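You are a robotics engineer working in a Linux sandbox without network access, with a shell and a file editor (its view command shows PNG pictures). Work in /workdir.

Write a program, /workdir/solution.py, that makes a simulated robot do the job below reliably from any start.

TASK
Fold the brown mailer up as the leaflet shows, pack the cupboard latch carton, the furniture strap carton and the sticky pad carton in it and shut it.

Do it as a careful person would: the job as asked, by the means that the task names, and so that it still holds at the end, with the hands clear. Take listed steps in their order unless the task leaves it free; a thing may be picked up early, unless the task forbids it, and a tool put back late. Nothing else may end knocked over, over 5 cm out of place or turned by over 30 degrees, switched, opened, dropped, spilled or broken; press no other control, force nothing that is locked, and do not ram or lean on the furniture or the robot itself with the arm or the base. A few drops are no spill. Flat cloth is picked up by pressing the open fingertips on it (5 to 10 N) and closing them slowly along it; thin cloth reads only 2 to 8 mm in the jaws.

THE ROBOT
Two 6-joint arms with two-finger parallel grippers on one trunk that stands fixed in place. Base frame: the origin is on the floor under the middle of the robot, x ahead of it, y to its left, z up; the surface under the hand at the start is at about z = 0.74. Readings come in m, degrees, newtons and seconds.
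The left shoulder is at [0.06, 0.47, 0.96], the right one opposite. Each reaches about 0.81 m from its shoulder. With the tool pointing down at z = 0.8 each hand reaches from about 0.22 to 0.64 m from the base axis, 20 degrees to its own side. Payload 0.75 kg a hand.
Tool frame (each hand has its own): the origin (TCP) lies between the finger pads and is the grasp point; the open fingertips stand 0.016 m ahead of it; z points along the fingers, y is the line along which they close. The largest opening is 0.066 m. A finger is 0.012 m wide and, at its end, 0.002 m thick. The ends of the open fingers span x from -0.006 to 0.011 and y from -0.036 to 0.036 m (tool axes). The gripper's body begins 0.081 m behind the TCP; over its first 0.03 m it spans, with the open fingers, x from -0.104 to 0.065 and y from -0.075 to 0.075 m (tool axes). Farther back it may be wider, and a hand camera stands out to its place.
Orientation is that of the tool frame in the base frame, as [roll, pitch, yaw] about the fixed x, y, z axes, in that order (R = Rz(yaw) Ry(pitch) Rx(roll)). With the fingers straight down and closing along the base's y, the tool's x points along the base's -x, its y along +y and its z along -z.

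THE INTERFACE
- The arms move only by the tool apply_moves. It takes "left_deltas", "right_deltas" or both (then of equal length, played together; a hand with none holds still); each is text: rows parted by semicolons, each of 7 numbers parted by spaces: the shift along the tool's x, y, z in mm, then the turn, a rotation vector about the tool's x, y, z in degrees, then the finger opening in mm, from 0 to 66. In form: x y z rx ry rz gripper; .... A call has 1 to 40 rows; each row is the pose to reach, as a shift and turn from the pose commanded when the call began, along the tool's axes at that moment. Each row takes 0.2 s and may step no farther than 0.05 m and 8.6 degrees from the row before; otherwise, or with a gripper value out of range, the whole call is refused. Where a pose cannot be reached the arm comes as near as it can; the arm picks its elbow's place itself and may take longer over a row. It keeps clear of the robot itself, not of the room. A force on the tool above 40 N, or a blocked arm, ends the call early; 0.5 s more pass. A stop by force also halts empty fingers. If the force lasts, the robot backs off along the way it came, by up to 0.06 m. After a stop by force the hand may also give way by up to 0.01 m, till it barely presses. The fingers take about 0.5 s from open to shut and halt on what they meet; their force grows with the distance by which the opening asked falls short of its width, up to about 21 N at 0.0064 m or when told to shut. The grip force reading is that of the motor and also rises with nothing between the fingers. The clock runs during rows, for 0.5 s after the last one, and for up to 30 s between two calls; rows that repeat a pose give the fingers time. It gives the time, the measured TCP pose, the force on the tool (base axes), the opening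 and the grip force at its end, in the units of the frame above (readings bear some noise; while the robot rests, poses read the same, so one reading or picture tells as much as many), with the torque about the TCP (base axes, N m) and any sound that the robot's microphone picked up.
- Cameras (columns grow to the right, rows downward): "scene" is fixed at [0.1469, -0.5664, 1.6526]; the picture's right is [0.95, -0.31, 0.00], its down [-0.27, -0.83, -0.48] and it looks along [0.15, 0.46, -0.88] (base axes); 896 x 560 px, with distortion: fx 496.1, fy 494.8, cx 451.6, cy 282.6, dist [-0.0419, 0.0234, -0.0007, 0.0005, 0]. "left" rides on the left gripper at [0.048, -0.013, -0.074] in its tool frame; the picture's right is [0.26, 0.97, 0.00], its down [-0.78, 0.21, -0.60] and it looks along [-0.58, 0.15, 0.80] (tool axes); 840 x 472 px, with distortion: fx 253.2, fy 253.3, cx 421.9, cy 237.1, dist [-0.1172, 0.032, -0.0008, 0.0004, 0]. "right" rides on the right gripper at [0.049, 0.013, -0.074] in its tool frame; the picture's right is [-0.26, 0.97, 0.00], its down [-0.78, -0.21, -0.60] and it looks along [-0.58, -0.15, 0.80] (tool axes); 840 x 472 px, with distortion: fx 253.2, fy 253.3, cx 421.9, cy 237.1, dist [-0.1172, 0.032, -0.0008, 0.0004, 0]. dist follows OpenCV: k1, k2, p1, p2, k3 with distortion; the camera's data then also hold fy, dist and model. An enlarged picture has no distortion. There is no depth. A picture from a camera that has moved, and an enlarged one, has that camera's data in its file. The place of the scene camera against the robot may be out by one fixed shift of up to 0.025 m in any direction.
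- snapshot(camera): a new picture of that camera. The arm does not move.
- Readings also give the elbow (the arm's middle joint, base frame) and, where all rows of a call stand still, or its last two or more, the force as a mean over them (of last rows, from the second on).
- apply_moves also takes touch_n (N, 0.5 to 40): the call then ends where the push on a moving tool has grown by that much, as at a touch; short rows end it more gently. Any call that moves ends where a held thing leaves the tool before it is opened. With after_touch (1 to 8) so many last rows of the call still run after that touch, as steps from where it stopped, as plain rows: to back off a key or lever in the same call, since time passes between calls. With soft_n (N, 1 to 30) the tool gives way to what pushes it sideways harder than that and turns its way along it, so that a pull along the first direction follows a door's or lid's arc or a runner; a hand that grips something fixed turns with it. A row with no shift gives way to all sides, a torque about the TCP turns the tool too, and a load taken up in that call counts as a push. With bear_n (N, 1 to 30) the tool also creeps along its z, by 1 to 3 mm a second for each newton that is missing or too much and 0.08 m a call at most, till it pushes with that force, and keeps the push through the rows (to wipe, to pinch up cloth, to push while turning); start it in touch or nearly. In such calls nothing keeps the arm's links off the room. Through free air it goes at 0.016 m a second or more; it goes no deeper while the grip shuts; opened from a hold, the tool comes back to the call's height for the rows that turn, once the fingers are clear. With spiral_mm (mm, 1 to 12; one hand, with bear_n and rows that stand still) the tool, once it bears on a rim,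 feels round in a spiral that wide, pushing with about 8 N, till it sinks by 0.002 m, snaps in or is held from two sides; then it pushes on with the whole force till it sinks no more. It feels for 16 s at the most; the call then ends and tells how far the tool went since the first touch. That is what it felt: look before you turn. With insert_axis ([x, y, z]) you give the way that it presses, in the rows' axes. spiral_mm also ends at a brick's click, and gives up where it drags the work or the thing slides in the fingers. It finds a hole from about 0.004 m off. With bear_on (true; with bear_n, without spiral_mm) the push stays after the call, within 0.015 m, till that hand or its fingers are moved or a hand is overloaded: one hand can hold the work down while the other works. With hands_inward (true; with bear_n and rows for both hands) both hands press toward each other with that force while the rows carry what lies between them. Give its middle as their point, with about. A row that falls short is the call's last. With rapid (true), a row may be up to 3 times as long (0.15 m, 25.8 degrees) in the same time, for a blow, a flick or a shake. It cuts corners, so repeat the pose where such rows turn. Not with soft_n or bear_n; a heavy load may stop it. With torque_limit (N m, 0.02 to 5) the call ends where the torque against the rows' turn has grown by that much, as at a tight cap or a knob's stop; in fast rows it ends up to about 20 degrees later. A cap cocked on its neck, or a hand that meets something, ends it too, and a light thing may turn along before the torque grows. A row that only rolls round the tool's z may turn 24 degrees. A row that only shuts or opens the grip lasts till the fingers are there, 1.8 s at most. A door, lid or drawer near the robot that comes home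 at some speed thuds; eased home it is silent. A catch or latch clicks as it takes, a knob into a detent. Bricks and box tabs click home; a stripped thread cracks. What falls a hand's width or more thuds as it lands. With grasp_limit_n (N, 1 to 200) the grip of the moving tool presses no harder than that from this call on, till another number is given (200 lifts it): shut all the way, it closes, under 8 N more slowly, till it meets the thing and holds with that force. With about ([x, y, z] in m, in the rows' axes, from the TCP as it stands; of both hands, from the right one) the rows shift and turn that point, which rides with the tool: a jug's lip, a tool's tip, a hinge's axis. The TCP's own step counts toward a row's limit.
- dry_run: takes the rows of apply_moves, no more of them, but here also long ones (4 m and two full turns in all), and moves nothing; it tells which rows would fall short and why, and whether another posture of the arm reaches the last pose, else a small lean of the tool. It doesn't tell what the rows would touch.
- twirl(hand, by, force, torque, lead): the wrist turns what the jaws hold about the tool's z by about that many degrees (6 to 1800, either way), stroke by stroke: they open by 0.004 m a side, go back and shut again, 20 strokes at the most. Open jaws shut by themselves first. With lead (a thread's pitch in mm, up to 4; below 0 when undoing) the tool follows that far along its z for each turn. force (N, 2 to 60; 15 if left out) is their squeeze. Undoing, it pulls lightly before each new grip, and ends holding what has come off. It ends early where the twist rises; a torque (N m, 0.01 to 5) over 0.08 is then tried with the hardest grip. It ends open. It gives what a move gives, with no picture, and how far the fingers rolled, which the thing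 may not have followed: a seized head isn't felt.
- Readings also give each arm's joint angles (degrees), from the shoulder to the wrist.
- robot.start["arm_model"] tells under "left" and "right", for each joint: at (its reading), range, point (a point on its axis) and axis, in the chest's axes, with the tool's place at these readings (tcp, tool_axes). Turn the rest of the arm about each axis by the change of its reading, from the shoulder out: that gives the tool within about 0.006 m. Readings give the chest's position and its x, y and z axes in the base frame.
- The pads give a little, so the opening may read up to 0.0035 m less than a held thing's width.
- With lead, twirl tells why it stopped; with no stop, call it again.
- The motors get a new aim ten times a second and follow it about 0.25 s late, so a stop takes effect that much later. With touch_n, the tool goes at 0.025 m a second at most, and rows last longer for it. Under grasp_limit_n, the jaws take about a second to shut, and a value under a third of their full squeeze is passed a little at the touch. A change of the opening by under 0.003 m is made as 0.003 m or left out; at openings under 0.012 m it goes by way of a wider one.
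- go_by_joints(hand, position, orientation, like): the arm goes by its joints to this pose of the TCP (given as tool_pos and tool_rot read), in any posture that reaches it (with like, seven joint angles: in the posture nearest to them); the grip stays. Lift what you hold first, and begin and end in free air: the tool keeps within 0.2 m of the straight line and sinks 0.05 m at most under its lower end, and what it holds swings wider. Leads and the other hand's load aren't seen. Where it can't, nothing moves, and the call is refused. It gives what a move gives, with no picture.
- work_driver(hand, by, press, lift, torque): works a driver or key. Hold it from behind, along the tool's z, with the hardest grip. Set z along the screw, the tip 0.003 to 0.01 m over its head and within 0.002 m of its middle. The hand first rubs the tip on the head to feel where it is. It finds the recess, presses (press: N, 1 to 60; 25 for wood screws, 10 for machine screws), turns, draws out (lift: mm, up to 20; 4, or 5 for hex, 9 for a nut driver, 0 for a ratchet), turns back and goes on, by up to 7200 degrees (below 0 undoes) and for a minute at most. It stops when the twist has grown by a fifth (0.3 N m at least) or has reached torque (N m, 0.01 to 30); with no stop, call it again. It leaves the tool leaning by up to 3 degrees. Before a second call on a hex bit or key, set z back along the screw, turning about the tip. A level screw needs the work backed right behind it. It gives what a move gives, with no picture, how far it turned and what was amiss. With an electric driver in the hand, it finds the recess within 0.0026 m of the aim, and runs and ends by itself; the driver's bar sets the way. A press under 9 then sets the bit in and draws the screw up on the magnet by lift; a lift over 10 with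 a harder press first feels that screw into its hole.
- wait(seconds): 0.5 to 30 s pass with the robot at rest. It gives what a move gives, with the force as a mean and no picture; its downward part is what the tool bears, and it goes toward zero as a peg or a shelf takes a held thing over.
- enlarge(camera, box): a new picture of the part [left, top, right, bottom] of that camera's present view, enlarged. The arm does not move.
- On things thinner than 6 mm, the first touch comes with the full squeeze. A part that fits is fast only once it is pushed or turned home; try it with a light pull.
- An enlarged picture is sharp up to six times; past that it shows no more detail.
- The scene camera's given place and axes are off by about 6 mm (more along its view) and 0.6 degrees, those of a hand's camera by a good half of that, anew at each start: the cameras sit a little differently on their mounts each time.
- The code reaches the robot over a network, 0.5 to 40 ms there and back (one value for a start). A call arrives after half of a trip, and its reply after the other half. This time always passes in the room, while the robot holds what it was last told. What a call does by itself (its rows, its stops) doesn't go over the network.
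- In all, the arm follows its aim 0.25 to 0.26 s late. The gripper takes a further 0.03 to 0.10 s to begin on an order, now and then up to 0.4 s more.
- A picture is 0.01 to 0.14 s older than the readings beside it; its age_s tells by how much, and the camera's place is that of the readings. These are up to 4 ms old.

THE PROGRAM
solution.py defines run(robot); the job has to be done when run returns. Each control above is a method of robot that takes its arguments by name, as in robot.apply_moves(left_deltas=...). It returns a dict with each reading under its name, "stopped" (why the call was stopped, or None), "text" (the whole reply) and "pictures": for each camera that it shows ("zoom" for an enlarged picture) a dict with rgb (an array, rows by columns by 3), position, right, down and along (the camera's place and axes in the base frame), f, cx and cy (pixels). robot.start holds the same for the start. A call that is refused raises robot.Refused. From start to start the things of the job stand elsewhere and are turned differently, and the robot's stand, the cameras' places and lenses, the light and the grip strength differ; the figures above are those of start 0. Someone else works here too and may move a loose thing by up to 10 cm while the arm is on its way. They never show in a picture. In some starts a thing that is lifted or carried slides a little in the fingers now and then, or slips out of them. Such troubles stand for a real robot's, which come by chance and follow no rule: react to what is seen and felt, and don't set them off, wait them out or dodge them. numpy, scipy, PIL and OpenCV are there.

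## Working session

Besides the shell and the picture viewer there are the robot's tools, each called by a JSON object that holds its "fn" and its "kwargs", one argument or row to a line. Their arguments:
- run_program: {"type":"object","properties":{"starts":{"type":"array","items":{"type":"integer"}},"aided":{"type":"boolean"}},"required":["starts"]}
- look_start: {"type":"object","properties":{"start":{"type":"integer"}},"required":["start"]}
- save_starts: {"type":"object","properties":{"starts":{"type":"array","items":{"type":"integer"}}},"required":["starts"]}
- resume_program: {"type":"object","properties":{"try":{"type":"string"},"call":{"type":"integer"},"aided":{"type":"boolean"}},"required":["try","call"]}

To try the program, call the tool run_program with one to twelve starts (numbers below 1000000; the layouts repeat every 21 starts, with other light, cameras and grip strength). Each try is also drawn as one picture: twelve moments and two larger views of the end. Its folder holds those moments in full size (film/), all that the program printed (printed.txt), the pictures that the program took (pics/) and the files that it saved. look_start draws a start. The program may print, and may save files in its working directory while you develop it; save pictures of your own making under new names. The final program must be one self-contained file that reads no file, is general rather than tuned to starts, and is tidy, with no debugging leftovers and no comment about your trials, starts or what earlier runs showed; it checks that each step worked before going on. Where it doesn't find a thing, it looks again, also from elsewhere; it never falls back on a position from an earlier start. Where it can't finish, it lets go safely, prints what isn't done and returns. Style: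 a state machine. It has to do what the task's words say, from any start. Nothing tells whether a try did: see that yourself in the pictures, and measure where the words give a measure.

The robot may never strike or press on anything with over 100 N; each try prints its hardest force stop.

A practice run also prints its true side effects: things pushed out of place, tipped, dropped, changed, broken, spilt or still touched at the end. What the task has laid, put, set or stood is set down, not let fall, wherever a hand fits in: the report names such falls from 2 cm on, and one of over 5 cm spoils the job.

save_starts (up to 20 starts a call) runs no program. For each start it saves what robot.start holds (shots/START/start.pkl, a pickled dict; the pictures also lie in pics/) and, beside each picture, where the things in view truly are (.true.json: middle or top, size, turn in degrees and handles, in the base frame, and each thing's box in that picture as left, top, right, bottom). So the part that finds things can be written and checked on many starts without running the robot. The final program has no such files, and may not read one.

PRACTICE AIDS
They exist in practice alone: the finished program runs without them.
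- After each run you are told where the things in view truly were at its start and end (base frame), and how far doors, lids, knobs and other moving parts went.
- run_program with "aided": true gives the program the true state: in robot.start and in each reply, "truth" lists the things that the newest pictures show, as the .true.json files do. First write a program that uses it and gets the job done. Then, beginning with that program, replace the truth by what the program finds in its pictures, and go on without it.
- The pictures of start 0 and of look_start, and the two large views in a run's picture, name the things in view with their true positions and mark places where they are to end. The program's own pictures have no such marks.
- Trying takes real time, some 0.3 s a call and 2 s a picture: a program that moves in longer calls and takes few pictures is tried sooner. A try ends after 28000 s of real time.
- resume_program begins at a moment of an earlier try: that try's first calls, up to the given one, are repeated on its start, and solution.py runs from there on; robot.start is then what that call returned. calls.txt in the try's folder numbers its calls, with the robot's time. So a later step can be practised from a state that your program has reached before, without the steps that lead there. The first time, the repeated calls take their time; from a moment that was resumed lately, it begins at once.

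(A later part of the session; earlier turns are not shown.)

```bash
cd /workdir/dev; cat box.py track.py find.py
```

```text
# ---------------------------------------------------------------- the mailer

# Each flap: the panel that it hangs on, a point of its crease and the way it points in the flat blank.
CREASES = {"front wall": ("base", (-56.5, 0), (-1, 0)), "back wall": ("base", (56.6, 0), (1, 0)),
           "lid": ("back wall", (125.8, 0), (1, 0)), "tuck flap": ("lid", (235.3, 0), (1, 0))}
for _side, _s in SIDE.items():
    CREASES.update({f"{_side} front ear": ("front wall", (0, 90 * _s), (0, _s)),
                    f"{_side} back ear": ("back wall", (0, 90 * _s), (0, _s)),
                    f"{_side} outer wall": ("base", (0, 93.4 * _s), (0, _s)),
                    f"{_side} wall top": (f"{_side} outer wall", (0, 162.3 * _s), (0, _s)),
                    f"{_side} inner wall": (f"{_side} wall top", (0, 169.1 * _s), (0, _s)),
                    f"{_side} lid wing": ("lid", (0, 82 * _s), (0, _s))})


class Mailer:
    """The base's pose and the creases' angles. Points of any panel are given by their place in the flat blank."""

    def __init__(self, pose, angles=None):
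        self.pose, self.angles = pose, dict.fromkeys(CREASES, 0.0) | (angles or {})

    def bent(self, angles):
        return Mailer(self.pose, self.angles | angles)

    def hinge(self, name):
        """A point on a crease, and the axis about which its flap rises."""
        parent, at, out = CREASES[name]
        pose = self.panel(parent)
        return pose(vec(*at, CARD / 2)), pose.R @ (out[1], -out[0], 0)

    def panel(self, name):
        if name == "base":
            return self.pose
        parent, at, out = CREASES[name]
        pivot = vec(*at, CARD / 2)
        return self.panel(parent) * Pose(pivot, turn(vec(out[1], -out[0], 0) * self.angles[name])) * Pose(-pivot)


def tool_axes(body, camera):
    """Tool axes with the gripper's body in the direction `body` from the tips, and its camera as nearly toward `camera` as can be."""
    z = -unit(body)
    y = unit(np.cross(z, camera))
    return np.array([np.cross(y, z), y, z]).T


def finger_at(point, R, opening, toward):
    """Pose of the hand that has the inner edge of the fingertip on the side `toward` at a point."""
    return Pose(point - R[:, 1] * np.sign(R[:, 1] @ toward) * opening / 2, R)


def _panels():
    halves = {"front ear": [(-59.6, 90), (-123.1, 90), (-121.7, 116), (-107.9, 141.5), (-63, 141.5), (-59.6, 138)],
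              "back ear": [(59.6, 90), (59.6, 138), (63, 141.5), (107.9, 141.5), (121.7, 116), (123.1, 90)],
              "outer wall": [(-57.9, 93.4), (-57.9, 162.3), (57.9, 162.3), (57.9, 93.4)],
              "wall top": [(-57.9, 162.3), (-53.6, 169.1), (53.6, 169.1), (57.9, 162.3)],
              "inner wall": [(-53.6, 169.1), (-51, 234.8), (51, 234.8), (53.6, 169.1)],
              "lid wing": [(128.5, 82), (129, 90), (132.5, 100), (146, 119), (160, 131.5), (174, 141), (207.3, 141), (228, 82)]}
    panels = {f"{side} {name}": (np.array(corners, float) * (1, s))[::s] for name, corners in halves.items() for side, s in SIDE.items()}
    for name, half in {"base": [(-56.5, 93.4), (56.6, 93.4)], "front wall": [(-125.4, 90), (-56.5, 90)], "back wall": [(56.6, 90), (125.8, 90)],
                       "lid": [(125.8, 82), (235.3, 82)], "tuck flap": [(235.3, 77), (278, 77), (288, 74), (295, 67), (297.5, 57)]}.items():
        panels[name] = np.vstack([half, (np.array(half) * (1, -1))[::-1]])
    return panels


PANELS = _panels()


# ---------------------------------------------------------------- following the mailer in pictures

PANEL_NAMES = list(PANELS)
CREASE_NAMES = list(CREASES)
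BROWN = (0.15, 0.19)


def depth_in(corners, points):
    """How deep the points lie inside a convex, clockwise polygon."""
    inward = unit(np.roll(corners, -1, 0) - corners) @ [[0, -1], [1, 0]]
    return (points @ inward.T - np.sum(corners * inward, 1)).min(-1)


def hangs_on(name, crease):
    return name == crease or (name != "base" and hangs_on(CREASES[name][0], crease))


def mailer_edges():
    """Points on the cut edges and on both sides of each crease: place, direction, way out, panel and crease (-1 for a cut)."""
    points, along, outward = (a[:, :2] for a in BLANK_EDGES)
    panel = np.argmax([depth_in(PANELS[name], points - 1.5 * outward) for name in PANEL_NAMES], 0)
    parts = [(points, along, outward, panel, np.full(len(points), -1))]
    for index, (name, (parent, at, out)) in enumerate(CREASES.items()):
        ends = PANELS[name][np.abs((PANELS[name] - at) @ out) < 0.1]
        points, along = along_edges(ends, 4.0)
        for owner, sign in ((parent, 1), (name, -1)):
            parts.append((points, along, np.tile(vec(*out) * sign, (len(points), 1)),
                          np.full(len(points), PANEL_NAMES.index(owner)), np.full(len(points), index)))
    return [np.concatenate(p) for p in zip(*parts)]


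EDGE_POINT, EDGE_ALONG, EDGE_OUT, EDGE_PANEL, EDGE_CREASE = mailer_edges()
MOVES_WITH = {crease: np.array([hangs_on(name, crease) for name in PANEL_NAMES]) for crease in CREASES}


def hues(view):
    """How red and how yellow each pixel is, whatever its brightness."""
    soft = cv2.GaussianBlur(np.log(view.smooth + 4), (0, 0), 1.0)
    return soft[..., :2] - soft[..., 1:]


def card_hue(views, box):
    """The hue that the flat blank has in one camera's views."""
    inner = box.pose([(*(corner + 2 * corners.mean(0)) / 3, CARD) for corners in PANELS.values() for corner in corners])
    seen = [sample(hues(view), view.pixels(inner))[view.shows(inner)] for view in views]
    return np.median(np.vstack([BROWN, *seen]), 0)


class Sight:
    """A view prepared for finding the edges of card of a known hue; card in the shade of other card is redder and yellower."""
    DIRECTIONS = 16

    def __init__(self, view, hue):
        self.view, self.shade = view, np.log(view.smooth[..., :2] + 4).mean(-1)
        red, yellow = np.moveaxis(hues(view) - hue, -1, 0)
        stray = np.abs(red - 0.55 * np.maximum(yellow, 0))
        self.card = np.float32(np.clip((yellow + 0.08) / 0.04, 0, 1) * np.clip((0.11 - stray) / 0.04, 0, 1) * (yellow < 0.55))
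        self.distance = self.edge_distances()

    def edge_distances(self):
        """For each direction, the distance to the nearest edge that has card behind it."""
        dx, dy = (cv2.Sobel(self.shade, cv2.CV_32F, *order) / 8 for order in ((1, 0), (0, 1)))
        rows, columns = np.nonzero(cv2.Canny(np.int16(dx * 10000), np.int16(dy * 10000), 250, 450, L2gradient=True))
        pixels, normals = np.c_[columns, rows], unit(np.c_[dx[rows, columns], dy[rows, columns]])
        maps = np.ones((self.DIRECTIONS, *self.shade.shape), np.uint8)
        for out in (normals, -normals) if len(rows) else ():
            backed = self.card[tuple(np.clip(np.int32(pixels - 3 * out + 0.5), 0, np.array(self.shade.shape[::-1]) - 1).T[::-1])] > 0.5
            direction = atan2(out[:, 1], out[:, 0]) * self.DIRECTIONS / 360
            for nearby in (np.floor(direction), np.ceil(direction)):
                maps[nearby[backed].astype(int) % self.DIRECTIONS, rows[backed], columns[backed]] = 0
        return np.array([cv2.distanceTransform(m, cv2.DIST_L2, 3) for m in maps])

    def edges(self, box):
        """The mailer's edge points that this view should show: points, directions, ways out and their indices."""
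        poses = [box.panel(name) for name in PANEL_NAMES]
        R, p = np.array([q.R for q in poses])[EDGE_PANEL], np.array([q.p for q in poses])[EDGE_PANEL]
        eye = self.view.pose.p
        above = np.sum((eye - p) * R[:, :, 2], 1) > CARD / 2
        points, along, out = (np.einsum("nij,nj->ni", R[:, :, :2], flat) for flat in (EDGE_POINT, EDGE_ALONG, EDGE_OUT))
        points = points + p + R[:, :, 2] * (CARD * above)[:, None]
        bent = np.array([abs(box.angles[name]) > 35 for name in CREASE_NAMES] + [True])[EDGE_CREASE]
        facing = np.abs(np.sum(unit(points - eye) * R[:, :, 2], 1)) > 0.15
        index = np.flatnonzero(bent & facing & self.view.shows(points) & self.view.shows(points + 2 * out))
        covered, backed = np.zeros(len(index), bool), np.zeros(len(index), bool)
        for k, (name, pose) in enumerate(zip(PANEL_NAMES, poses)):
            local = pose.inverse()
            start = local(eye)
            for reach in (-2.5, 2.5):
                rays = local(points[index] + reach * out[index]) - start
                t = (CARD / 2 - start[2]) / np.where(np.abs(rays[:, 2]) < 1e-6, 1e-6, rays[:, 2])
                hit = (EDGE_PANEL[index] != k) & (t > 0) & (depth_in(PANELS[name], start[:2] + rays[:, :2] * t[:, None]) > 0)
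                covered |= hit & (t < 1) & ((reach < 0) | (t < 0.96))
                backed |= hit & (reach > 0)
        index = index[~covered & ~(backed & (EDGE_CREASE[index] >= 0))]
        return points[index], along[index], out[index], index

    def closeness(self, points, along, out, blur):
        """How near each point lies to a like edge of the picture, from 0 to 1; `blur` is in millimetres."""
        pixels, normals = self.view.normals(points.reshape(-1, 3), along.reshape(-1, 3), out.reshape(-1, 3))
        direction = np.int32(np.round(atan2(normals[:, 1], normals[:, 0]) * self.DIRECTIONS / 360)) % self.DIRECTIONS
        column, row = np.int32(np.clip(pixels + 0.5, 0, np.array(self.shade.shape[::-1]) - 1)).T
        scale = np.maximum(blur * self.view.focal[0] / np.linalg.norm(points.reshape(-1, 3) - self.view.pose.p, axis=1), 1.5)
        return (np.exp(-0.5 * (self.distance[direction, row, column] / scale) ** 2) * self.view.inside(pixels)).reshape(points.shape[:-1])

    def steps(self, pixels, normals, radius):
        """Where along each normal the card most likely ends, and how clearly."""
        s = np.arange(-radius - 3, radius + 3.01, 0.5)
        line = pixels[:, None] + normals[:, None] * s[:, None]
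        shade, card = sample(self.shade, line), sample(self.card, line)
        drop = shade[:, 3:-9] - shade[:, 9:-3]
        strength, s = np.where(drop > 0, drop, -0.6 * drop) * card[:, :-12], s[6:-6]
        k = np.clip(np.argmax(np.sqrt(strength) * np.exp(-0.7 * (s / radius) ** 2), 1), 1, len(s) - 2)
        before, peak, after = (strength[np.arange(len(k)), k + i] for i in (-1, 0, 1))
        return s[k] + 0.25 * np.clip((before - after) / np.minimum(before - 2 * peak + after, -1e-6), -2, 2), peak


def seek_base(sights, box, reach, swivel):
    """The best place of the whole mailer on a grid around the one supposed."""
    step = max(reach / 6, 1.5)
    shifts = np.array([(a, b, 0) for a in np.arange(-6, 7) for b in np.arange(-6, 7) if a * a + b * b < 42]) * step
    turns = np.linspace(-swivel, swivel, 2 * int(np.ceil(2.2 * swivel / step)) + 1)
    score = np.zeros((len(turns), len(shifts)))
    for sight in sights:
        points, along, out, index = (a[::2] for a in sight.edges(box))
        for k, angle in enumerate(turns if len(index) else ()):
            R = rot_z(angle)
            moved = (points - box.pose.p) @ R.T + box.pose.p + shifts[:, None]
            score[k] += sight.closeness(moved, *(np.broadcast_to(v @ R.T, moved.shape) for v in (along, out)), 0.7 * step).sum(1)
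    k, j = np.unravel_index(np.argmax(score * (1 - 0.05 * np.sum(shifts ** 2, 1) / (6 * step) ** 2)), score.shape)
    return Mailer(box.pose.nudged(np.r_[shifts[j], 0, 0, turns[k]]), box.angles)


def seek_angle(sights, box, crease, span):
    """The angle of one crease, within `span` of the one supposed, at which most edges are met."""
    def score(angle):
        total = -0.01 * abs(angle - box.angles[crease])
        for sight in sights:
            points, along, out, index = sight.edges(box.bent({crease: angle}))
            if len(index):
                total += np.sum(sight.closeness(points, along, out, 2.0) - 0.3)
        return total

    return box.bent({crease: max(box.angles[crease] + np.linspace(-span, span, 2 * int(span / 3) + 1), key=score)})


def refine(sights, box, loose, sure=(6, 6, 3)):
    """Fits the base's place and the creases in `loose` (name: spread) to the edges; each camera may be a little off.
    Gives the mailer, and how many edge points were met out of how many."""
    names = list(loose)
    spread = np.r_[sure, [loose[name] for name in names], np.tile([0.4] * 3 + [0.15] * 3, len(sights))]
    x, first, yaw = np.zeros(len(spread)), 3 + len(names), box.pose.yaw

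    def model():
        return Mailer(on_table(*(box.pose.p[:2] + x[:2]), yaw + x[2]), box.angles | {n: box.angles[n] + d for n, d in zip(names, x[3:])})

    for radius in (7, 5, 3, 2.5, 2.5):
        now, rows, offsets, clear = model(), [], [], []
        for k, sight in enumerate(sights):
            points, along, out, index = sight.edges(now)
            if not len(index):
                continue
            own, view = slice(first + 6 * k, first + 6 * k + 6), sight.view
            camera = view.pose.nudged(x[own])
            pixels, normals = view.normals(points, along, out, camera)
            gain = np.stack([np.sum((view.pixels(points + 0.05 * e, camera) - pixels) * normals, 1) / 0.05 for e in np.eye(3)], 1)
            J = np.zeros((len(index), len(x)))
            J[:, :2], J[:, 2] = gain[:, :2], np.radians(np.cross(points - now.pose.p, gain)[:, 2])
            for j, name in enumerate(names):
                pivot, axis = now.hinge(name)
                J[:, 3 + j] = np.radians(np.cross(points - pivot, gain) @ axis) * MOVES_WITH[name][EDGE_PANEL[index]]
            J[:, own] = -np.c_[gain, np.radians(np.cross(points - camera.p, gain))]
            offset, strength = sight.steps(pixels, normals, radius)
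            rows, offsets, clear = rows + [J], offsets + [offset], clear + [strength > 0.08]
        if not rows:
            return box, 0, 0
        J, offsets, clear = (np.concatenate(a) for a in (rows, offsets, clear))
        step, rest, _ = robust_step(J[clear], offsets[clear], max(0.8, radius / 4), np.diag(1 / spread ** 2), x)
        x += step
    return model(), int((np.abs(rest) < 1.3).sum()), len(clear)


def fit_mailer(sights, box, reach, seek, loose):
    """Seeks the mailer's place, then the creases in `seek` (name: span), and refines all of them."""
    while reach >= 4:
        box, reach = seek_base(sights, box, reach, min(reach / 3, 24)), reach / 4 if reach > 24 else 0
    for name, span in seek.items():
        box = seek_angle(sights, box, name, span)
    return refine(sights, box, dict.fromkeys(seek, 5) | loose)


def blank_from(view, box):
    """Like camera_over_blank, for a blank that may lie some way off."""
    return camera_over_blank(view, box.pose) or camera_over_blank(view, seek_base([Sight(view, card_hue([view], box))], box, 60, 10).pose)


# ---------------------------------------------------------------- finding things on the table

def seek_blank(view):
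    """The flat blank's likeliest place in one picture, and how well its shape is matched there."""
    cell, half = 5.0, 64
    xs, ys = np.arange(-250, 900, cell), np.arange(-750, 750, cell)
    ground = np.stack([*np.meshgrid(xs, ys, indexing="ij"), np.full((len(xs), len(ys)), TABLE + CARD)], -1)
    seen = view.shows(ground) & (ground[..., 0] > 150) & (ground[..., 0] < 680)
    if seen.sum() < 2000:
        return None, 0.0
    tan = sample(view.tan, view.pixels(ground))
    plan = np.float32(np.clip((tan / np.percentile(tan[seen], 96) - 0.68) / 0.12, -1, 1) * seen)
    best = (0.0, None)
    for yaw in range(-180, 180, 4):
        shape = np.zeros((2 * half + 1,) * 2, np.uint8)
        cv2.fillPoly(shape, [np.int32((OUTLINE @ rot_z(yaw)[:2, :2].T / cell + half + 0.5)[:, ::-1])], 1)
        score = cv2.matchTemplate(plan, np.float32(2.0 * shape - cv2.dilate(shape, np.ones((13, 13)))), cv2.TM_CCORR) / shape.sum()
        i, j = np.unravel_index(np.argmax(score), score.shape)
        if score[i, j] > best[0]:
            best = score[i, j], on_table(xs[i + half], ys[j + half], yaw)
    return best[1], best[0]


# Each carton: its size, and the range of hue and the least saturation of its print.
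CARTONS = {"cupboard latch carton": (vec(105, 50, 17), (195, 228), 0.45),
           "furniture strap carton": (vec(95, 46, 16), (14, 31), 0.6),
           "sticky pad carton": (vec(70, 42, 16), (105, 165), 0.27)}
CUBE = np.array([(a, b, c) for a in (-0.5, 0.5) for b in (-0.5, 0.5) for c in (0, 1)])
ROSE = np.array([(cos(a), sin(a)) for a in range(0, 360, 10)])


class Carton:
    """A carton as it lies: the pose of its foot's middle, its length, width and height there, and how far the picture departs from that."""

    def __init__(self, name, pose, size, misfit=0.0):
        self.name, self.pose, self.size, self.misfit = name, pose, size, misfit

    def at(self, pose):
        return Carton(self.name, pose, self.size)

    def footprint(self, margin=0.0):
        """Points all over its foot, grown by the margin."""
        grid = np.linspace(-0.5, 0.5, 9)
        return self.pose(np.array([(a, b, 0) for a in grid for b in grid]) * (self.size + 2 * margin))


def carton_outlines(view, name):
    """Outlines of the patches that have a carton's colour, each with its label, the largest first."""
    size, (low, high), least = CARTONS[name]
    hue, saturation, value = cv2.split(cv2.cvtColor(view.smooth, cv2.COLOR_RGB2HSV))
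    strong = (hue > low) & (hue < high) & (saturation > least) & (value > 45)
    _, labels, stats, middles = cv2.connectedComponentsWithStats(cv2.dilate(np.uint8(strong), np.ones((7, 7))))
    for k in 1 + np.argsort(-stats[1:, 4])[:4]:
        seed, middle = strong & (labels == k), view.on_plane(middles[k:k + 1], TABLE + 10)[0]
        if seed.sum() < 25 or not (130 < middle[0] < 720 and abs(middle[1]) < 620):
            continue
        near = np.zeros(seed.shape, np.uint8)
        cv2.fillConvexPoly(near, cv2.convexHull(np.int32(view.pixels(middle + np.c_[ROSE, np.zeros(len(ROSE))] * 0.95 * size[0]))), 1)
        ring, near = cv2.dilate(near, np.ones((9, 9))) > near, near > 0
        if not ring.any() or not (seed & near).any():
            continue
        ink = np.median(view.smooth[seed & (value >= np.median(value[seed]))], 0)
        white = view.smooth[near][np.argmax(view.smooth[near].min(1))]
        around = view.smooth[ring & ~strong]
        around = [np.median(part, 0) for part in np.array_split(around[np.argsort(around.sum(1))], 8) if len(part)]
        own = [ink * t for t in np.linspace(0.4, 1.1, 8)] + [ink + t * (white - ink) for t in np.linspace(0.1, 1, 10)]
        palette = np.sqrt(own + [colour * t for colour in around for t in np.linspace(0.3, 1.2, 7)])
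        whole = np.zeros(seed.shape, np.uint8)
        whole[near] = cKDTree(palette).query(np.sqrt(view.smooth[near]))[1] < len(own)
        parts = cv2.connectedComponents(cv2.morphologyEx(whole, cv2.MORPH_OPEN, np.ones((3, 3))))[1]
        counts = np.bincount(parts[seed], minlength=2)[1:]
        if counts.any():
            yield cv2.convexHull(cv2.findNonZero(np.uint8(np.isin(parts, 1 + np.flatnonzero(counts > 0.1 * counts.max())))))[:, 0].astype(float)


def fit_carton(view, name, outline, floor, loose=0.0):
    """The carton, lying on any of its faces at a height within about `loose` of `floor`, whose silhouette is most like the outline."""
    extent, fits = (outline @ ROSE.T).max(0) + 0.3, []
    for handicap, order in ((0, (0, 1, 2)), (0.5, (0, 2, 1)), (1, (1, 2, 0))):
        size = CARTONS[name][0][list(order)]
        middle, sides, yaw = cv2.minAreaRect(np.float32(view.on_plane(outline, floor + size[2] / 2)[:, :2]))
        scale = np.linalg.norm(vec(*middle, floor) - view.pose.p) / view.focal[0]

        def placed(x):
            return Pose((x[0], x[1], floor + loose * x[3]), rot_z(x[2]))

        def misfits(x):
            return np.r_[((view.pixels(placed(x)(CUBE * size)) @ ROSE.T).max(0) - extent) * scale, x[3]]

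        fit = min((least_squares(misfits, (*middle, yaw + quarter, 0), method="lm", max_nfev=100) for quarter in (0, 90)), key=lambda f: f.cost)
        fits.append(Carton(name, placed(fit.x), size, np.sqrt(2 * fit.cost / len(ROSE)) + handicap))
    return min(fits, key=lambda carton: carton.misfit)


def seek_carton(view, name, floor=TABLE, loose=0.0):
    """The patch within the arms' reach that is most like the carton, or None."""
    found = [fit_carton(view, name, outline, floor, loose) for outline in carton_outlines(view, name)]
    return min((carton for carton in found if carton.misfit < 15), key=lambda carton: carton.misfit, default=None)
```

```bash
cd /workdir/dev; cat vision0.py harness.py
```

```text
# ---------------------------------------------------------------- pictures

FINGER_PARTS = [[(-2.3, 0, 16), (7.5, 0, 16), (7.5, 1.7, 16), (-2.3, 1.7, 16), (-20, 4.5, -33), (15, 4, -25), (15, 20, -25), (-20, 24, -33)],
                [(x, y, z) for x, z in ((-20, -33), (16, -31), (24, -41), (24, -60), (-25, -60)) for y in (4, 29)],
                [(x, y, z) for x in (-25, 18) for y, z in ((5, -52), (24, -52), (32, -66), (5, -66))]]


class View:
    """A picture with the pose and the lens of its camera; `hand` is a hand camera's place on the gripper, with the fingers' opening."""

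    def __init__(self, picture, pose=None, hand=None):
        self.rgb = np.asarray(picture["rgb"])
        axes = np.array([picture["right"], picture["down"], picture["along"]], float).T
        self.pose = pose or Pose(np.array(picture["position"], float) * 1000, Rotation.from_matrix(axes).as_matrix())
        self.focal = vec(picture["f"], picture.get("fy", picture["f"]))
        self.centre = vec(picture["cx"], picture["cy"])
        self.lens = np.array(picture.get("dist") if picture.get("dist") is not None else np.zeros(5), float)
        self.smooth = cv2.GaussianBlur(self.rgb.astype(np.float32), (0, 0), 0.7)
        self.tan = self.smooth @ np.float32([0.6, 1.0, -1.1])
        self.hidden = np.zeros((300, 600), np.uint8)
        if hand:
            eye, width = hand
            self.hidden[195:] = 1
            for part in FINGER_PARTS:
                for mirror in (vec(1, 1, 1), vec(1, -1, 1)):
                    corners = self.bearing(eye.inverse()((np.array(part) + (0, width / 2, 0)) * mirror))
                    cv2.fillConvexPoly(self.hidden, cv2.convexHull(corners), 1)
            self.hidden = cv2.dilate(self.hidden, np.ones((5, 5), np.uint8))

    @staticmethod
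    def bearing(local):
        return np.int32(np.clip(local[..., :2] / np.maximum(local[..., 2:], 1), -20, 20) * 100 + (300, 150))

    def shows(self, points):
        """Whether the points lie in the picture, clear of the camera's own gripper."""
        local = self.pose.inverse()(points)
        cell = np.clip(self.bearing(local), 0, (599, 299))
        return (local[..., 2] > 25) & (self.hidden[cell[..., 1], cell[..., 0]] == 0) & self.inside(self.pixels(points), 5)

    def on_plane(self, pixels, height):
        """Where the pixels' rays meet a level plane."""
        K = np.array([[self.focal[0], 0, self.centre[0]], [0, self.focal[1], self.centre[1]], [0, 0, 1]])
        rays = np.c_[cv2.undistortPoints(pixels[:, None], K, self.lens)[:, 0], np.ones(len(pixels))] @ self.pose.R.T
        return self.pose.p + rays * (height - self.pose.p[2]) / np.minimum(rays[:, 2:], -0.05)

    def pixels(self, points, pose=None):
        pose = pose or self.pose
        local = (points - pose.p) @ pose.R
        depth = np.maximum(local[..., 2], 1.0)
        x, y = np.clip(local[..., 0] / depth, -3, 3), np.clip(local[..., 1] / depth, -3, 3)
        k1, k2, p1, p2, k3 = self.lens
        r2 = x * x + y * y
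        radial = 1 + r2 * (k1 + r2 * (k2 + r2 * k3))
        return np.stack([x * radial + 2 * p1 * x * y + p2 * (r2 + 2 * x * x),
                         y * radial + p1 * (r2 + 2 * y * y) + 2 * p2 * x * y], -1) * self.focal + self.centre

    def inside(self, pixels, margin=3):
        height, width = self.tan.shape
        return ((pixels > margin) & (pixels < vec(width, height) - 1 - margin)).all(-1)

    def normals(self, points, along, outward, pose=None):
        """Pixels of edge points, and the edges' unit normals in the picture, on the side of `outward`."""
        pixels = self.pixels(points, pose)
        t = self.pixels(points + 0.1 * along, pose) - pixels
        n = np.stack([-t[:, 1], t[:, 0]], 1) / (np.linalg.norm(t, axis=1, keepdims=True) + 1e-12)
        side = np.sum(n * (self.pixels(points + 0.1 * outward, pose) - pixels), 1)
        return pixels, n * np.where(side < 0, -1, 1)[:, None]


def sample(image, pixels):
    flat = pixels.reshape(-1, pixels.shape[-2], 2).astype(np.float32)
    values = cv2.remap(image, flat, None, cv2.INTER_LINEAR, borderMode=cv2.BORDER_REPLICATE)
    return values.reshape(pixels.shape[:-1] + image.shape[2:])


def seek_steps(image, pixels, normals, radius, bright):
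    """Where along each normal the image steps down from above `bright`, and by how much."""
    s = np.arange(-radius - 2, radius + 2.01, 0.5)
    v = sample(image, pixels[:, None] + normals[:, None] * s[:, None])
    drop, s = (v[:, 2:-6] - v[:, 6:-2]) * (v[:, :-8] > bright), s[4:-4]
    k = np.clip(np.argmax(drop * np.exp(-0.7 * (s / radius) ** 2), 1), 1, len(s) - 2)
    before, peak, after = (drop[np.arange(len(k)), k + i] for i in (-1, 0, 1))
    curve = np.minimum(before - 2 * peak + after, -1e-6)
    return s[k] + 0.5 * np.clip(0.5 * (before - after) / curve, -1, 1), peak


def robust_step(J, offsets, noise, prior, x):
    """One step of a robust linear fit, drawn toward x = 0 by the information `prior`."""
    step = np.zeros(len(x))
    for i in range(8):
        weights = (1 + ((offsets - J @ step) / noise) ** 2) ** (-1 if i < 3 else -2) / noise ** 2
        information = (J * weights[:, None]).T @ J
        step = np.linalg.solve(information + prior, (J * weights[:, None]).T @ offsets - prior @ x)
    return step, offsets - J @ step, information


def along_edges(corners, step, shortest=4.5):
    """Points along a polyline, with its direction at each."""
    points, directions = [], []
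    for a, b in zip(corners[:-1], corners[1:]):
        length = np.linalg.norm(b - a)
        count = max(1, int(length / step)) if length >= shortest else 0
        points += [a + (b - a) * (i + 0.5) / count for i in range(count)]
        directions += [(b - a) / length] * count
    return np.reshape(points, (-1, len(corners[0]))), np.reshape(directions, (-1, len(corners[0])))


def fit_camera(view, pose, points, along, outward, spread, radii):
    """Moves the camera till the edges given lie on steps from tan to dark; gives its pose, the edges met and their information."""
    bright, x, prior = np.percentile(view.tan, 97), np.zeros(6), np.diag(1 / np.asarray(spread, float) ** 2)
    for radius in radii:
        now = pose.nudged(x)
        pixels, normals = view.normals(points, along, outward, now)
        seen = np.flatnonzero(view.inside(pixels))
        if len(seen) < 20:
            return pose, 0, 1, np.zeros((6, 6))
        offsets, strength = seek_steps(view.tan, pixels[seen], normals[seen], radius, 0.7 * bright)
        seen, offsets = seen[strength > 0.12 * bright], offsets[strength > 0.12 * bright]
        J = np.stack([np.sum((view.pixels(points[seen], now.nudged(0.01 * e)) - pixels[seen]) * normals[seen], 1) / 0.01
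                      for e in np.eye(6)], 1)
        step, rest, information = robust_step(J, offsets, max(0.5, radius / 5), prior, x)
        x += step
    return pose.nudged(x), int((np.abs(rest) < 1).sum()), max(len(rest), 1), information


# ---------------------------------------------------------------- hand cameras against the fingers

def finger_edges(width):
    """Points on the open fingers' outline as the hand camera sees it, in the tool's frame."""
    lines = [((7.5, 0, 16), (-2.3, -0.1, 15.6), (0, 1, 0)),
             ((-2.3, -0.1, 15.6), (-13.0, 2.9, -13.6), (1, 0, 0)),
             ((7.6, 1.7, 15.9), (12.0, 11.8, -6.7), (-1, 0, 0))]
    parts = []
    for mirror in (vec(1, 1, 1), vec(1, -1, 1)):
        for a, b, inward in lines:
            points, along = along_edges((np.array([a, b]) + (0, width / 2, 0)) * mirror, 1.0)
            parts.append((points[1:-1], along[1:-1], np.tile(inward * mirror, (len(points) - 2, 1))))
    return [np.vstack(p) for p in zip(*parts)]


def fit_eye(arm, views):
    """The hand camera's true place on the gripper, from the open fingers as several views show them against the card."""
    view = copy.copy(views[0])
    view.tan = np.float32(np.percentile([v.tan / np.percentile(v.tan, 97) for v in views], 75, axis=0))
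    points, along, inward = finger_edges(arm.width)
    coarse = cv2.GaussianBlur(view.tan, (0, 0), 3)

    def contrast(shift):
        pixels, normals = view.normals(points[::3], along[::3], inward[::3], arm.eye.shifted(shift))
        v = sample(coarse, np.stack([pixels - 3 * normals, pixels + 3 * normals], 1))
        return np.mean(v[:, 0] - v[:, 1])

    shifts = [arm.eye.R @ (a, b, c) for a in range(-10, 11, 2) for b in range(-10, 11, 2) for c in range(-16, 17, 4)]
    start = arm.eye.shifted(max(shifts, key=contrast))
    eye, met, _, _ = fit_camera(view, start, points, along, inward, [5] * 3 + [0.15] * 3, (8, 5, 3, 2, 2))
    return eye if met > 0.6 * len(points) else None


# ---------------------------------------------------------------- the flat blank

CARD = 2.8
HALF_OUTLINE = np.array([
    (-115, 0), (-117.5, 7), (-125.4, 10.5), (-125.4, 90.7), (-123.1, 90.7), (-121.7, 116), (-107.9, 141.5), (-63, 141.5),
    (-59.6, 138), (-59.6, 93), (-57.9, 96), (-57.9, 163.5), (-53.6, 163.5), (-51, 234.8), (51, 234.8), (53.6, 163.5),
    (57.9, 163.5), (57.9, 96), (59.6, 93), (59.6, 138), (63, 141.5), (107.9, 141.5), (121.7, 116), (123.1, 90.7),
    (125.8, 90.7), (125.8, 82.5), (128.5, 82.5), (129, 90), (132.5, 100), (146, 119), (160, 131.5), (174, 141), (207.3, 141),
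    (228, 82.5), (235.3, 82.5), (235.3, 77), (278, 77), (288, 74), (295, 67), (297.5, 57), (297.5, 0)])
OUTLINE = np.vstack([HALF_OUTLINE, (HALF_OUTLINE * (1, -1))[-2::-1]])
SLOT = np.array([(17.8, 83.7), (41.3, 83.7), (41.3, 88.5), (17.8, 88.5), (17.8, 83.7)])
SLOTS = [(SLOT * (a, b))[::a * b] for a in (1, -1) for b in (1, -1)]


def blank_edges():
    points, along = (np.vstack(p) for p in zip(*(along_edges(line, 4.0) for line in [OUTLINE] + SLOTS)))
    keep = ~((np.abs(points[:, 1]) > 234) & (np.abs(np.abs(points[:, 0]) - 29.5) < 12.5))
    along = np.c_[along, np.zeros(len(along))][keep]
    return np.c_[points, np.full(len(points), CARD)][keep], along, np.cross(Z, along)


BLANK_EDGES = blank_edges()


def camera_over_blank(view, blank, spread=(10, 10, 10, 3.5, 3.5, 3.5), radii=(30, 30, 22, 16, 12, 8, 6, 4, 3, 3, 3)):
    """The camera's pose in the flat blank's frame, with the fit's information, or None."""
    pose, met, tried, information = fit_camera(view, blank.inverse() * view.pose, *BLANK_EDGES, spread, radii)
    return (pose, information) if met >= 120 and met > 0.8 * tried else None


def calibrate(arms, rounds):
    """Fits both arms' errors to rounds of sights; a round is the blank's rough place with its sights, and a sight is
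    (arm, joints, camera pose over the blank, information). Gives the errors, the blank's last place and the last round's misfits."""
    floor = np.diag(np.repeat([0.3, 0.07], 3) ** 2)
    sights = [(k, *sight) for k, (_, own) in enumerate(rounds) for sight in own]
    weights = [np.linalg.cholesky(np.linalg.inv(np.linalg.inv(s[4] + 1e-6 * np.eye(6)) + floor)).T for s in sights]

    def misfits(x):
        errors, blanks = dict(zip(arms, x[:36].reshape(2, 18))), [on_table(*b).inverse() for b in x[36:].reshape(-1, 3)]
        return np.array([w @ (blanks[k] * arm.pose_at(q, errors[arm]) * TIP.inverse() * arm.eye).minus(seen)
                         for (k, arm, q, seen, _), w in zip(sights, weights)])

    def costs(x):
        return np.r_[misfits(x).ravel(), x[:36] / np.tile(CALIBRATION_SPREAD, 2)]

    x = np.concatenate([arm.calibration for arm in arms] + [(*blank.p[:2], blank.yaw) for blank, _ in rounds])
    x = least_squares(costs, x, method="lm").x
    x = least_squares(costs, x, loss="soft_l1", f_scale=2.5, max_nfev=15).x
    return x[:36].reshape(2, 18), on_table(*x[-3:]), np.sqrt((misfits(x)[-len(rounds[-1][1]):] ** 2).mean(1))


# ---- development harness
import pickle, time, os, json, sys, io, traceback
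np.set_printoptions(precision=1, suppress=True, linewidth=200)
CFG = dict(resume=None, stop=None, film=(), keep=True)
CFG.update(json.load(open('/workdir/dev/cfg.json')))
TR = open('trace.txt', 'w'); NP = [0]; JOB = [None]
ab = lambda n: ''.join(x[0] for x in n.split()) if ' ' in n else n
def tr(*a): print(*a, file=TR, flush=True)


class Counted:
    def __init__(s, robot):
        s.robot, s.n, s.start, s.Refused, s.truth, s.t, s.fresh = robot, 0, robot.start, robot.Refused, {}, 0, set()
        s.note(robot.start)
    def note(s, r):
        for t in r.get('truth') or []:
            k = t['name'].replace('brown mailer ', ''); s.truth[k] = t; s.fresh.add(k)
    def __getattr__(s, name):
        def call(**kw):
            s.n += 1
            if name in ('apply_moves', 'go_by_joints'): s.fresh = set()
            r = getattr(s.robot, name)(**kw); s.t = r.get('t', s.t)
            if r.get('pictures'): s.note(r)
            for l in r.get('text', '').split('\n') if name in ('apply_moves', 'wait', 'go_by_joints') else ():
                if l and not l.startswith(('left_', 'right_', 'chest', 't:', 'stops so')) and 'joints allow' not in l: tr('    TEXT', l[:260])
            return r
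        return call


def where(depth=2):
    f = sys._getframe(depth); out = []
    while f and f.f_code.co_name != 'step':
        if f.f_code.co_name not in ('go', 'work', 'carry', 'move', 'look_in_place', 'look', '<listcomp>', 'hview', 'hlook', 'pinch'): out.append('%s:%d' % (f.f_code.co_name, f.f_lineno - f.f_code.co_firstlineno))
        f = f.f_back
    return '<'.join(out[:2])


def truth_text(J, names=None):
    T, fresh = J.robot.truth, J.robot.fresh; out = []
    if 'brown mailer' in fresh and J.box:
        b = T['brown mailer']; out.append('dB %.1f %.1f %.1f z%.0f t%.0f' % (J.box.pose.p[0] - b['centre'][0] * 1e3, J.box.pose.p[1] - b['centre'][1] * 1e3, wrap(J.box.pose.yaw - b['yaw'] - 90, 180), b['centre'][2] * 1e3 - 741, b['tilt']))
    for k in CREASES:
        if k in fresh and J.box and (k in (names or ()) or abs(T[k]['now'] - J.box.angles[k]) > 6): out.append('%s=%.0f(%.0f)' % (ab(k), J.box.angles[k], T[k]['now']))
    return ' '.join(out)


def logpic(J, pic, pose, cam):
    NP[0] += 1
    if CFG['keep']:
        pickle.dump(dict(cam=cam, pic={k: v for k, v in pic.items() if k != 'rgb'}, png=cv2.imencode('.png', np.asarray(pic['rgb']))[1], pose=(pose.p, pose.R), truth={k: J.robot.truth[k] for k in J.robot.fresh},
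                     box=J.box and (J.box.pose.p, J.box.pose.R, dict(J.box.angles)), hands={A.name: (A.pose.p, A.pose.R, A.width) for A in J.arms}), open('pic%03d.pkl' % NP[0], 'wb'))


SC = []
def film(J, tag, P=None, size=520):
    if not SC: SC.append(J.scene())
    P = J.box.pose((0, 0, 50)) if P is None else P
    v = SC[0]; c = v.pixels(np.array(P, float)); w = size / np.linalg.norm(P - v.pose.p) * v.focal[0] / 2
    c = np.clip(c, (w, w * .625), (895 - w, 559 - w * .625))
    r = J.robot.enlarge(camera='scene', box=[int(x) for x in (c[0] - w, c[1] - w * .625, c[0] + w, c[1] + w * .625)])
    NP[0] += 1; cv2.imwrite('f%03d_%s.jpg' % (NP[0], re.sub(r'\W+', '_', tag)), np.ascontiguousarray(r['pictures']['zoom']['rgb'][:, :, ::-1]))
    tr('      [f%d]' % NP[0], truth_text(J))


_move = Motion.move
def move(self, paths, *a, **k):
    J = JOB[0]; w = where()
    try: _move(self, paths, *a, **k)
    finally:
        for A in paths:
            B = J.box.pose if J.box else on_table(0, 0, 0)
            tr('  %-30s #%d %s tip %s err %s F %s w%.1f' % (w, J.robot.n, A.name[0], B.inverse()(A.pose.p), B.R.T @ A.pose.minus(A.goal)[:3], np.round(B.R.T @ A.force).astype(int), A.width))
    if any(w.startswith(x) for x in CFG['film']) and not k.get('free', True): film(J, w.split('<')[0])
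Motion.move = move


def hview(self, arm):
    reply = self.robot.snapshot(camera=arm.name)
    logpic(self, reply['pictures'][arm.name], arm.camera_pose(), arm.name)
    return View(reply['pictures'][arm.name], arm.camera_pose(), (arm.eye, arm.width))
Hands.view = hview

FITS = []; _refine = refine
def refine(*a, **k):
    r = _refine(*a, **k); FITS.append('%d/%d' % r[1:]); return r
_look = Hands.look
def hlook(self, arms=None, **k):
    FITS.clear(); t0 = time.process_time()
    try: _look(self, arms, **k)
    finally:
        B = self.box.pose
        tr(' LOOK %s p%d %s %.1f %s | %s (%.0fs)' % (where(), NP[0], B.p[:2], B.yaw, ' '.join(FITS), truth_text(self, list(k.get('seek') or ()) + list(k.get('loose') or ())), time.process_time() - t0))
        pickle.dump((B.p, B.R, dict(self.box.angles)), open('fit%03d.pkl' % NP[0], 'wb'))
        pickle.dump((len(arms or self.arms), k, {A.name: A.hue for A in self.arms}), open('arg%03d.pkl' % NP[0], 'wb'))
Hands.look = hlook

_seek_carton = seek_carton
def seek_carton(view, name, *a):
    c = _seek_carton(view, name, *a); t = JOB[0].robot.truth.get(name)
    tr(' CARTON p%d' % NP[0], ab(name), c and '%s %.0f h%.0f mis %.1f' % (c.pose.p, c.pose.yaw, c.size[2], c.misfit), t and '| true %s %.0f t%.0f' % (np.array(t['centre']) * 1e3, t['yaw'], t['tilt']))
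    return c
_calibrate = calibrate
def calibrate(*a):
    t0 = time.process_time(); r = _calibrate(*a); tr(' CAL', r[1].p, '%.1f' % r[1].yaw, r[2], '%.0fs' % (time.process_time() - t0)); tr('    ', r[0][0]); tr('    ', r[0][1]); tr('    eyes', *[A.eye.p for A in a[0]]); return r


class Pk(pickle.Pickler):
    def persistent_id(s, o):
        if isinstance(o, Counted): return 'robot'
        if isinstance(o, type) and globals().get(o.__name__) is o: return o.__name__
class Un(pickle.Unpickler):
    def persistent_load(s, k): return s.robot if k == 'robot' else globals()[k]


def run(robot):
    robot = Counted(robot); J = JOB[0] = Job(robot); t0 = time.time()
    if CFG['resume']:
        u = Un(open(CFG['resume'], 'rb')); u.robot = robot; d = u.load(); robot.n = d.pop('n')
        m = d.pop('motion'); d.pop('arms'), d.pop('left'), d.pop('right')
        for k, A in J.motion.arms.items():
            if abs(A.joints - m.arms[k].joints).max() > .3: print('MISMATCH', A.joints - m.arms[k].joints)
            A.__dict__.update(m.arms[k].__dict__)
        J.motion.push, J.motion.clicks = m.push, m.clicks
        d['rounds'] = [(b, [(J.motion.arms[s[0].name], *s[1:]) for s in own]) for b, own in d['rounds']]
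        J.__dict__.update(d); J.failures = 0
        exec(CFG.get('fix', ''))
    Job.TRIES = CFG.get('tries', Job.TRIES); _step = J.step
    def step():
        name = J.to_do[0]; k = list(J.states).index(name)
        f = 'ck%02d_%d.pkl' % (k, robot.n); Pk(open(f, 'wb')).dump({a: v for a, v in J.__dict__.items() if a not in ('states', 'step', 'robot', 'recover')} | dict(n=robot.n))
        tr('== %s  %s t%.0f real%.0f' % (name, f, robot.t, time.time() - t0))
        if CFG['stop'] is not None and k >= CFG['stop']: raise SystemExit
        _step()
    _rec = J.recover
    def recover():
        tr('!! ', sys.exc_info()[1])
        if J.box: film(J, 'trouble', size=800)
        _rec()
    J.step, J.recover = step, recover
    try: J.run()
    except SystemExit: print('stopped before', J.to_do[0])
    except Exception as e:
        print('FAILED', repr(e)[:200], [(t.name, t.lineno) for t in traceback.extract_tb(e.__traceback__)][1:]); tr(traceback.format_exc())
    tr('== end t%.0f real%.0f' % (robot.t, time.time() - t0))
```

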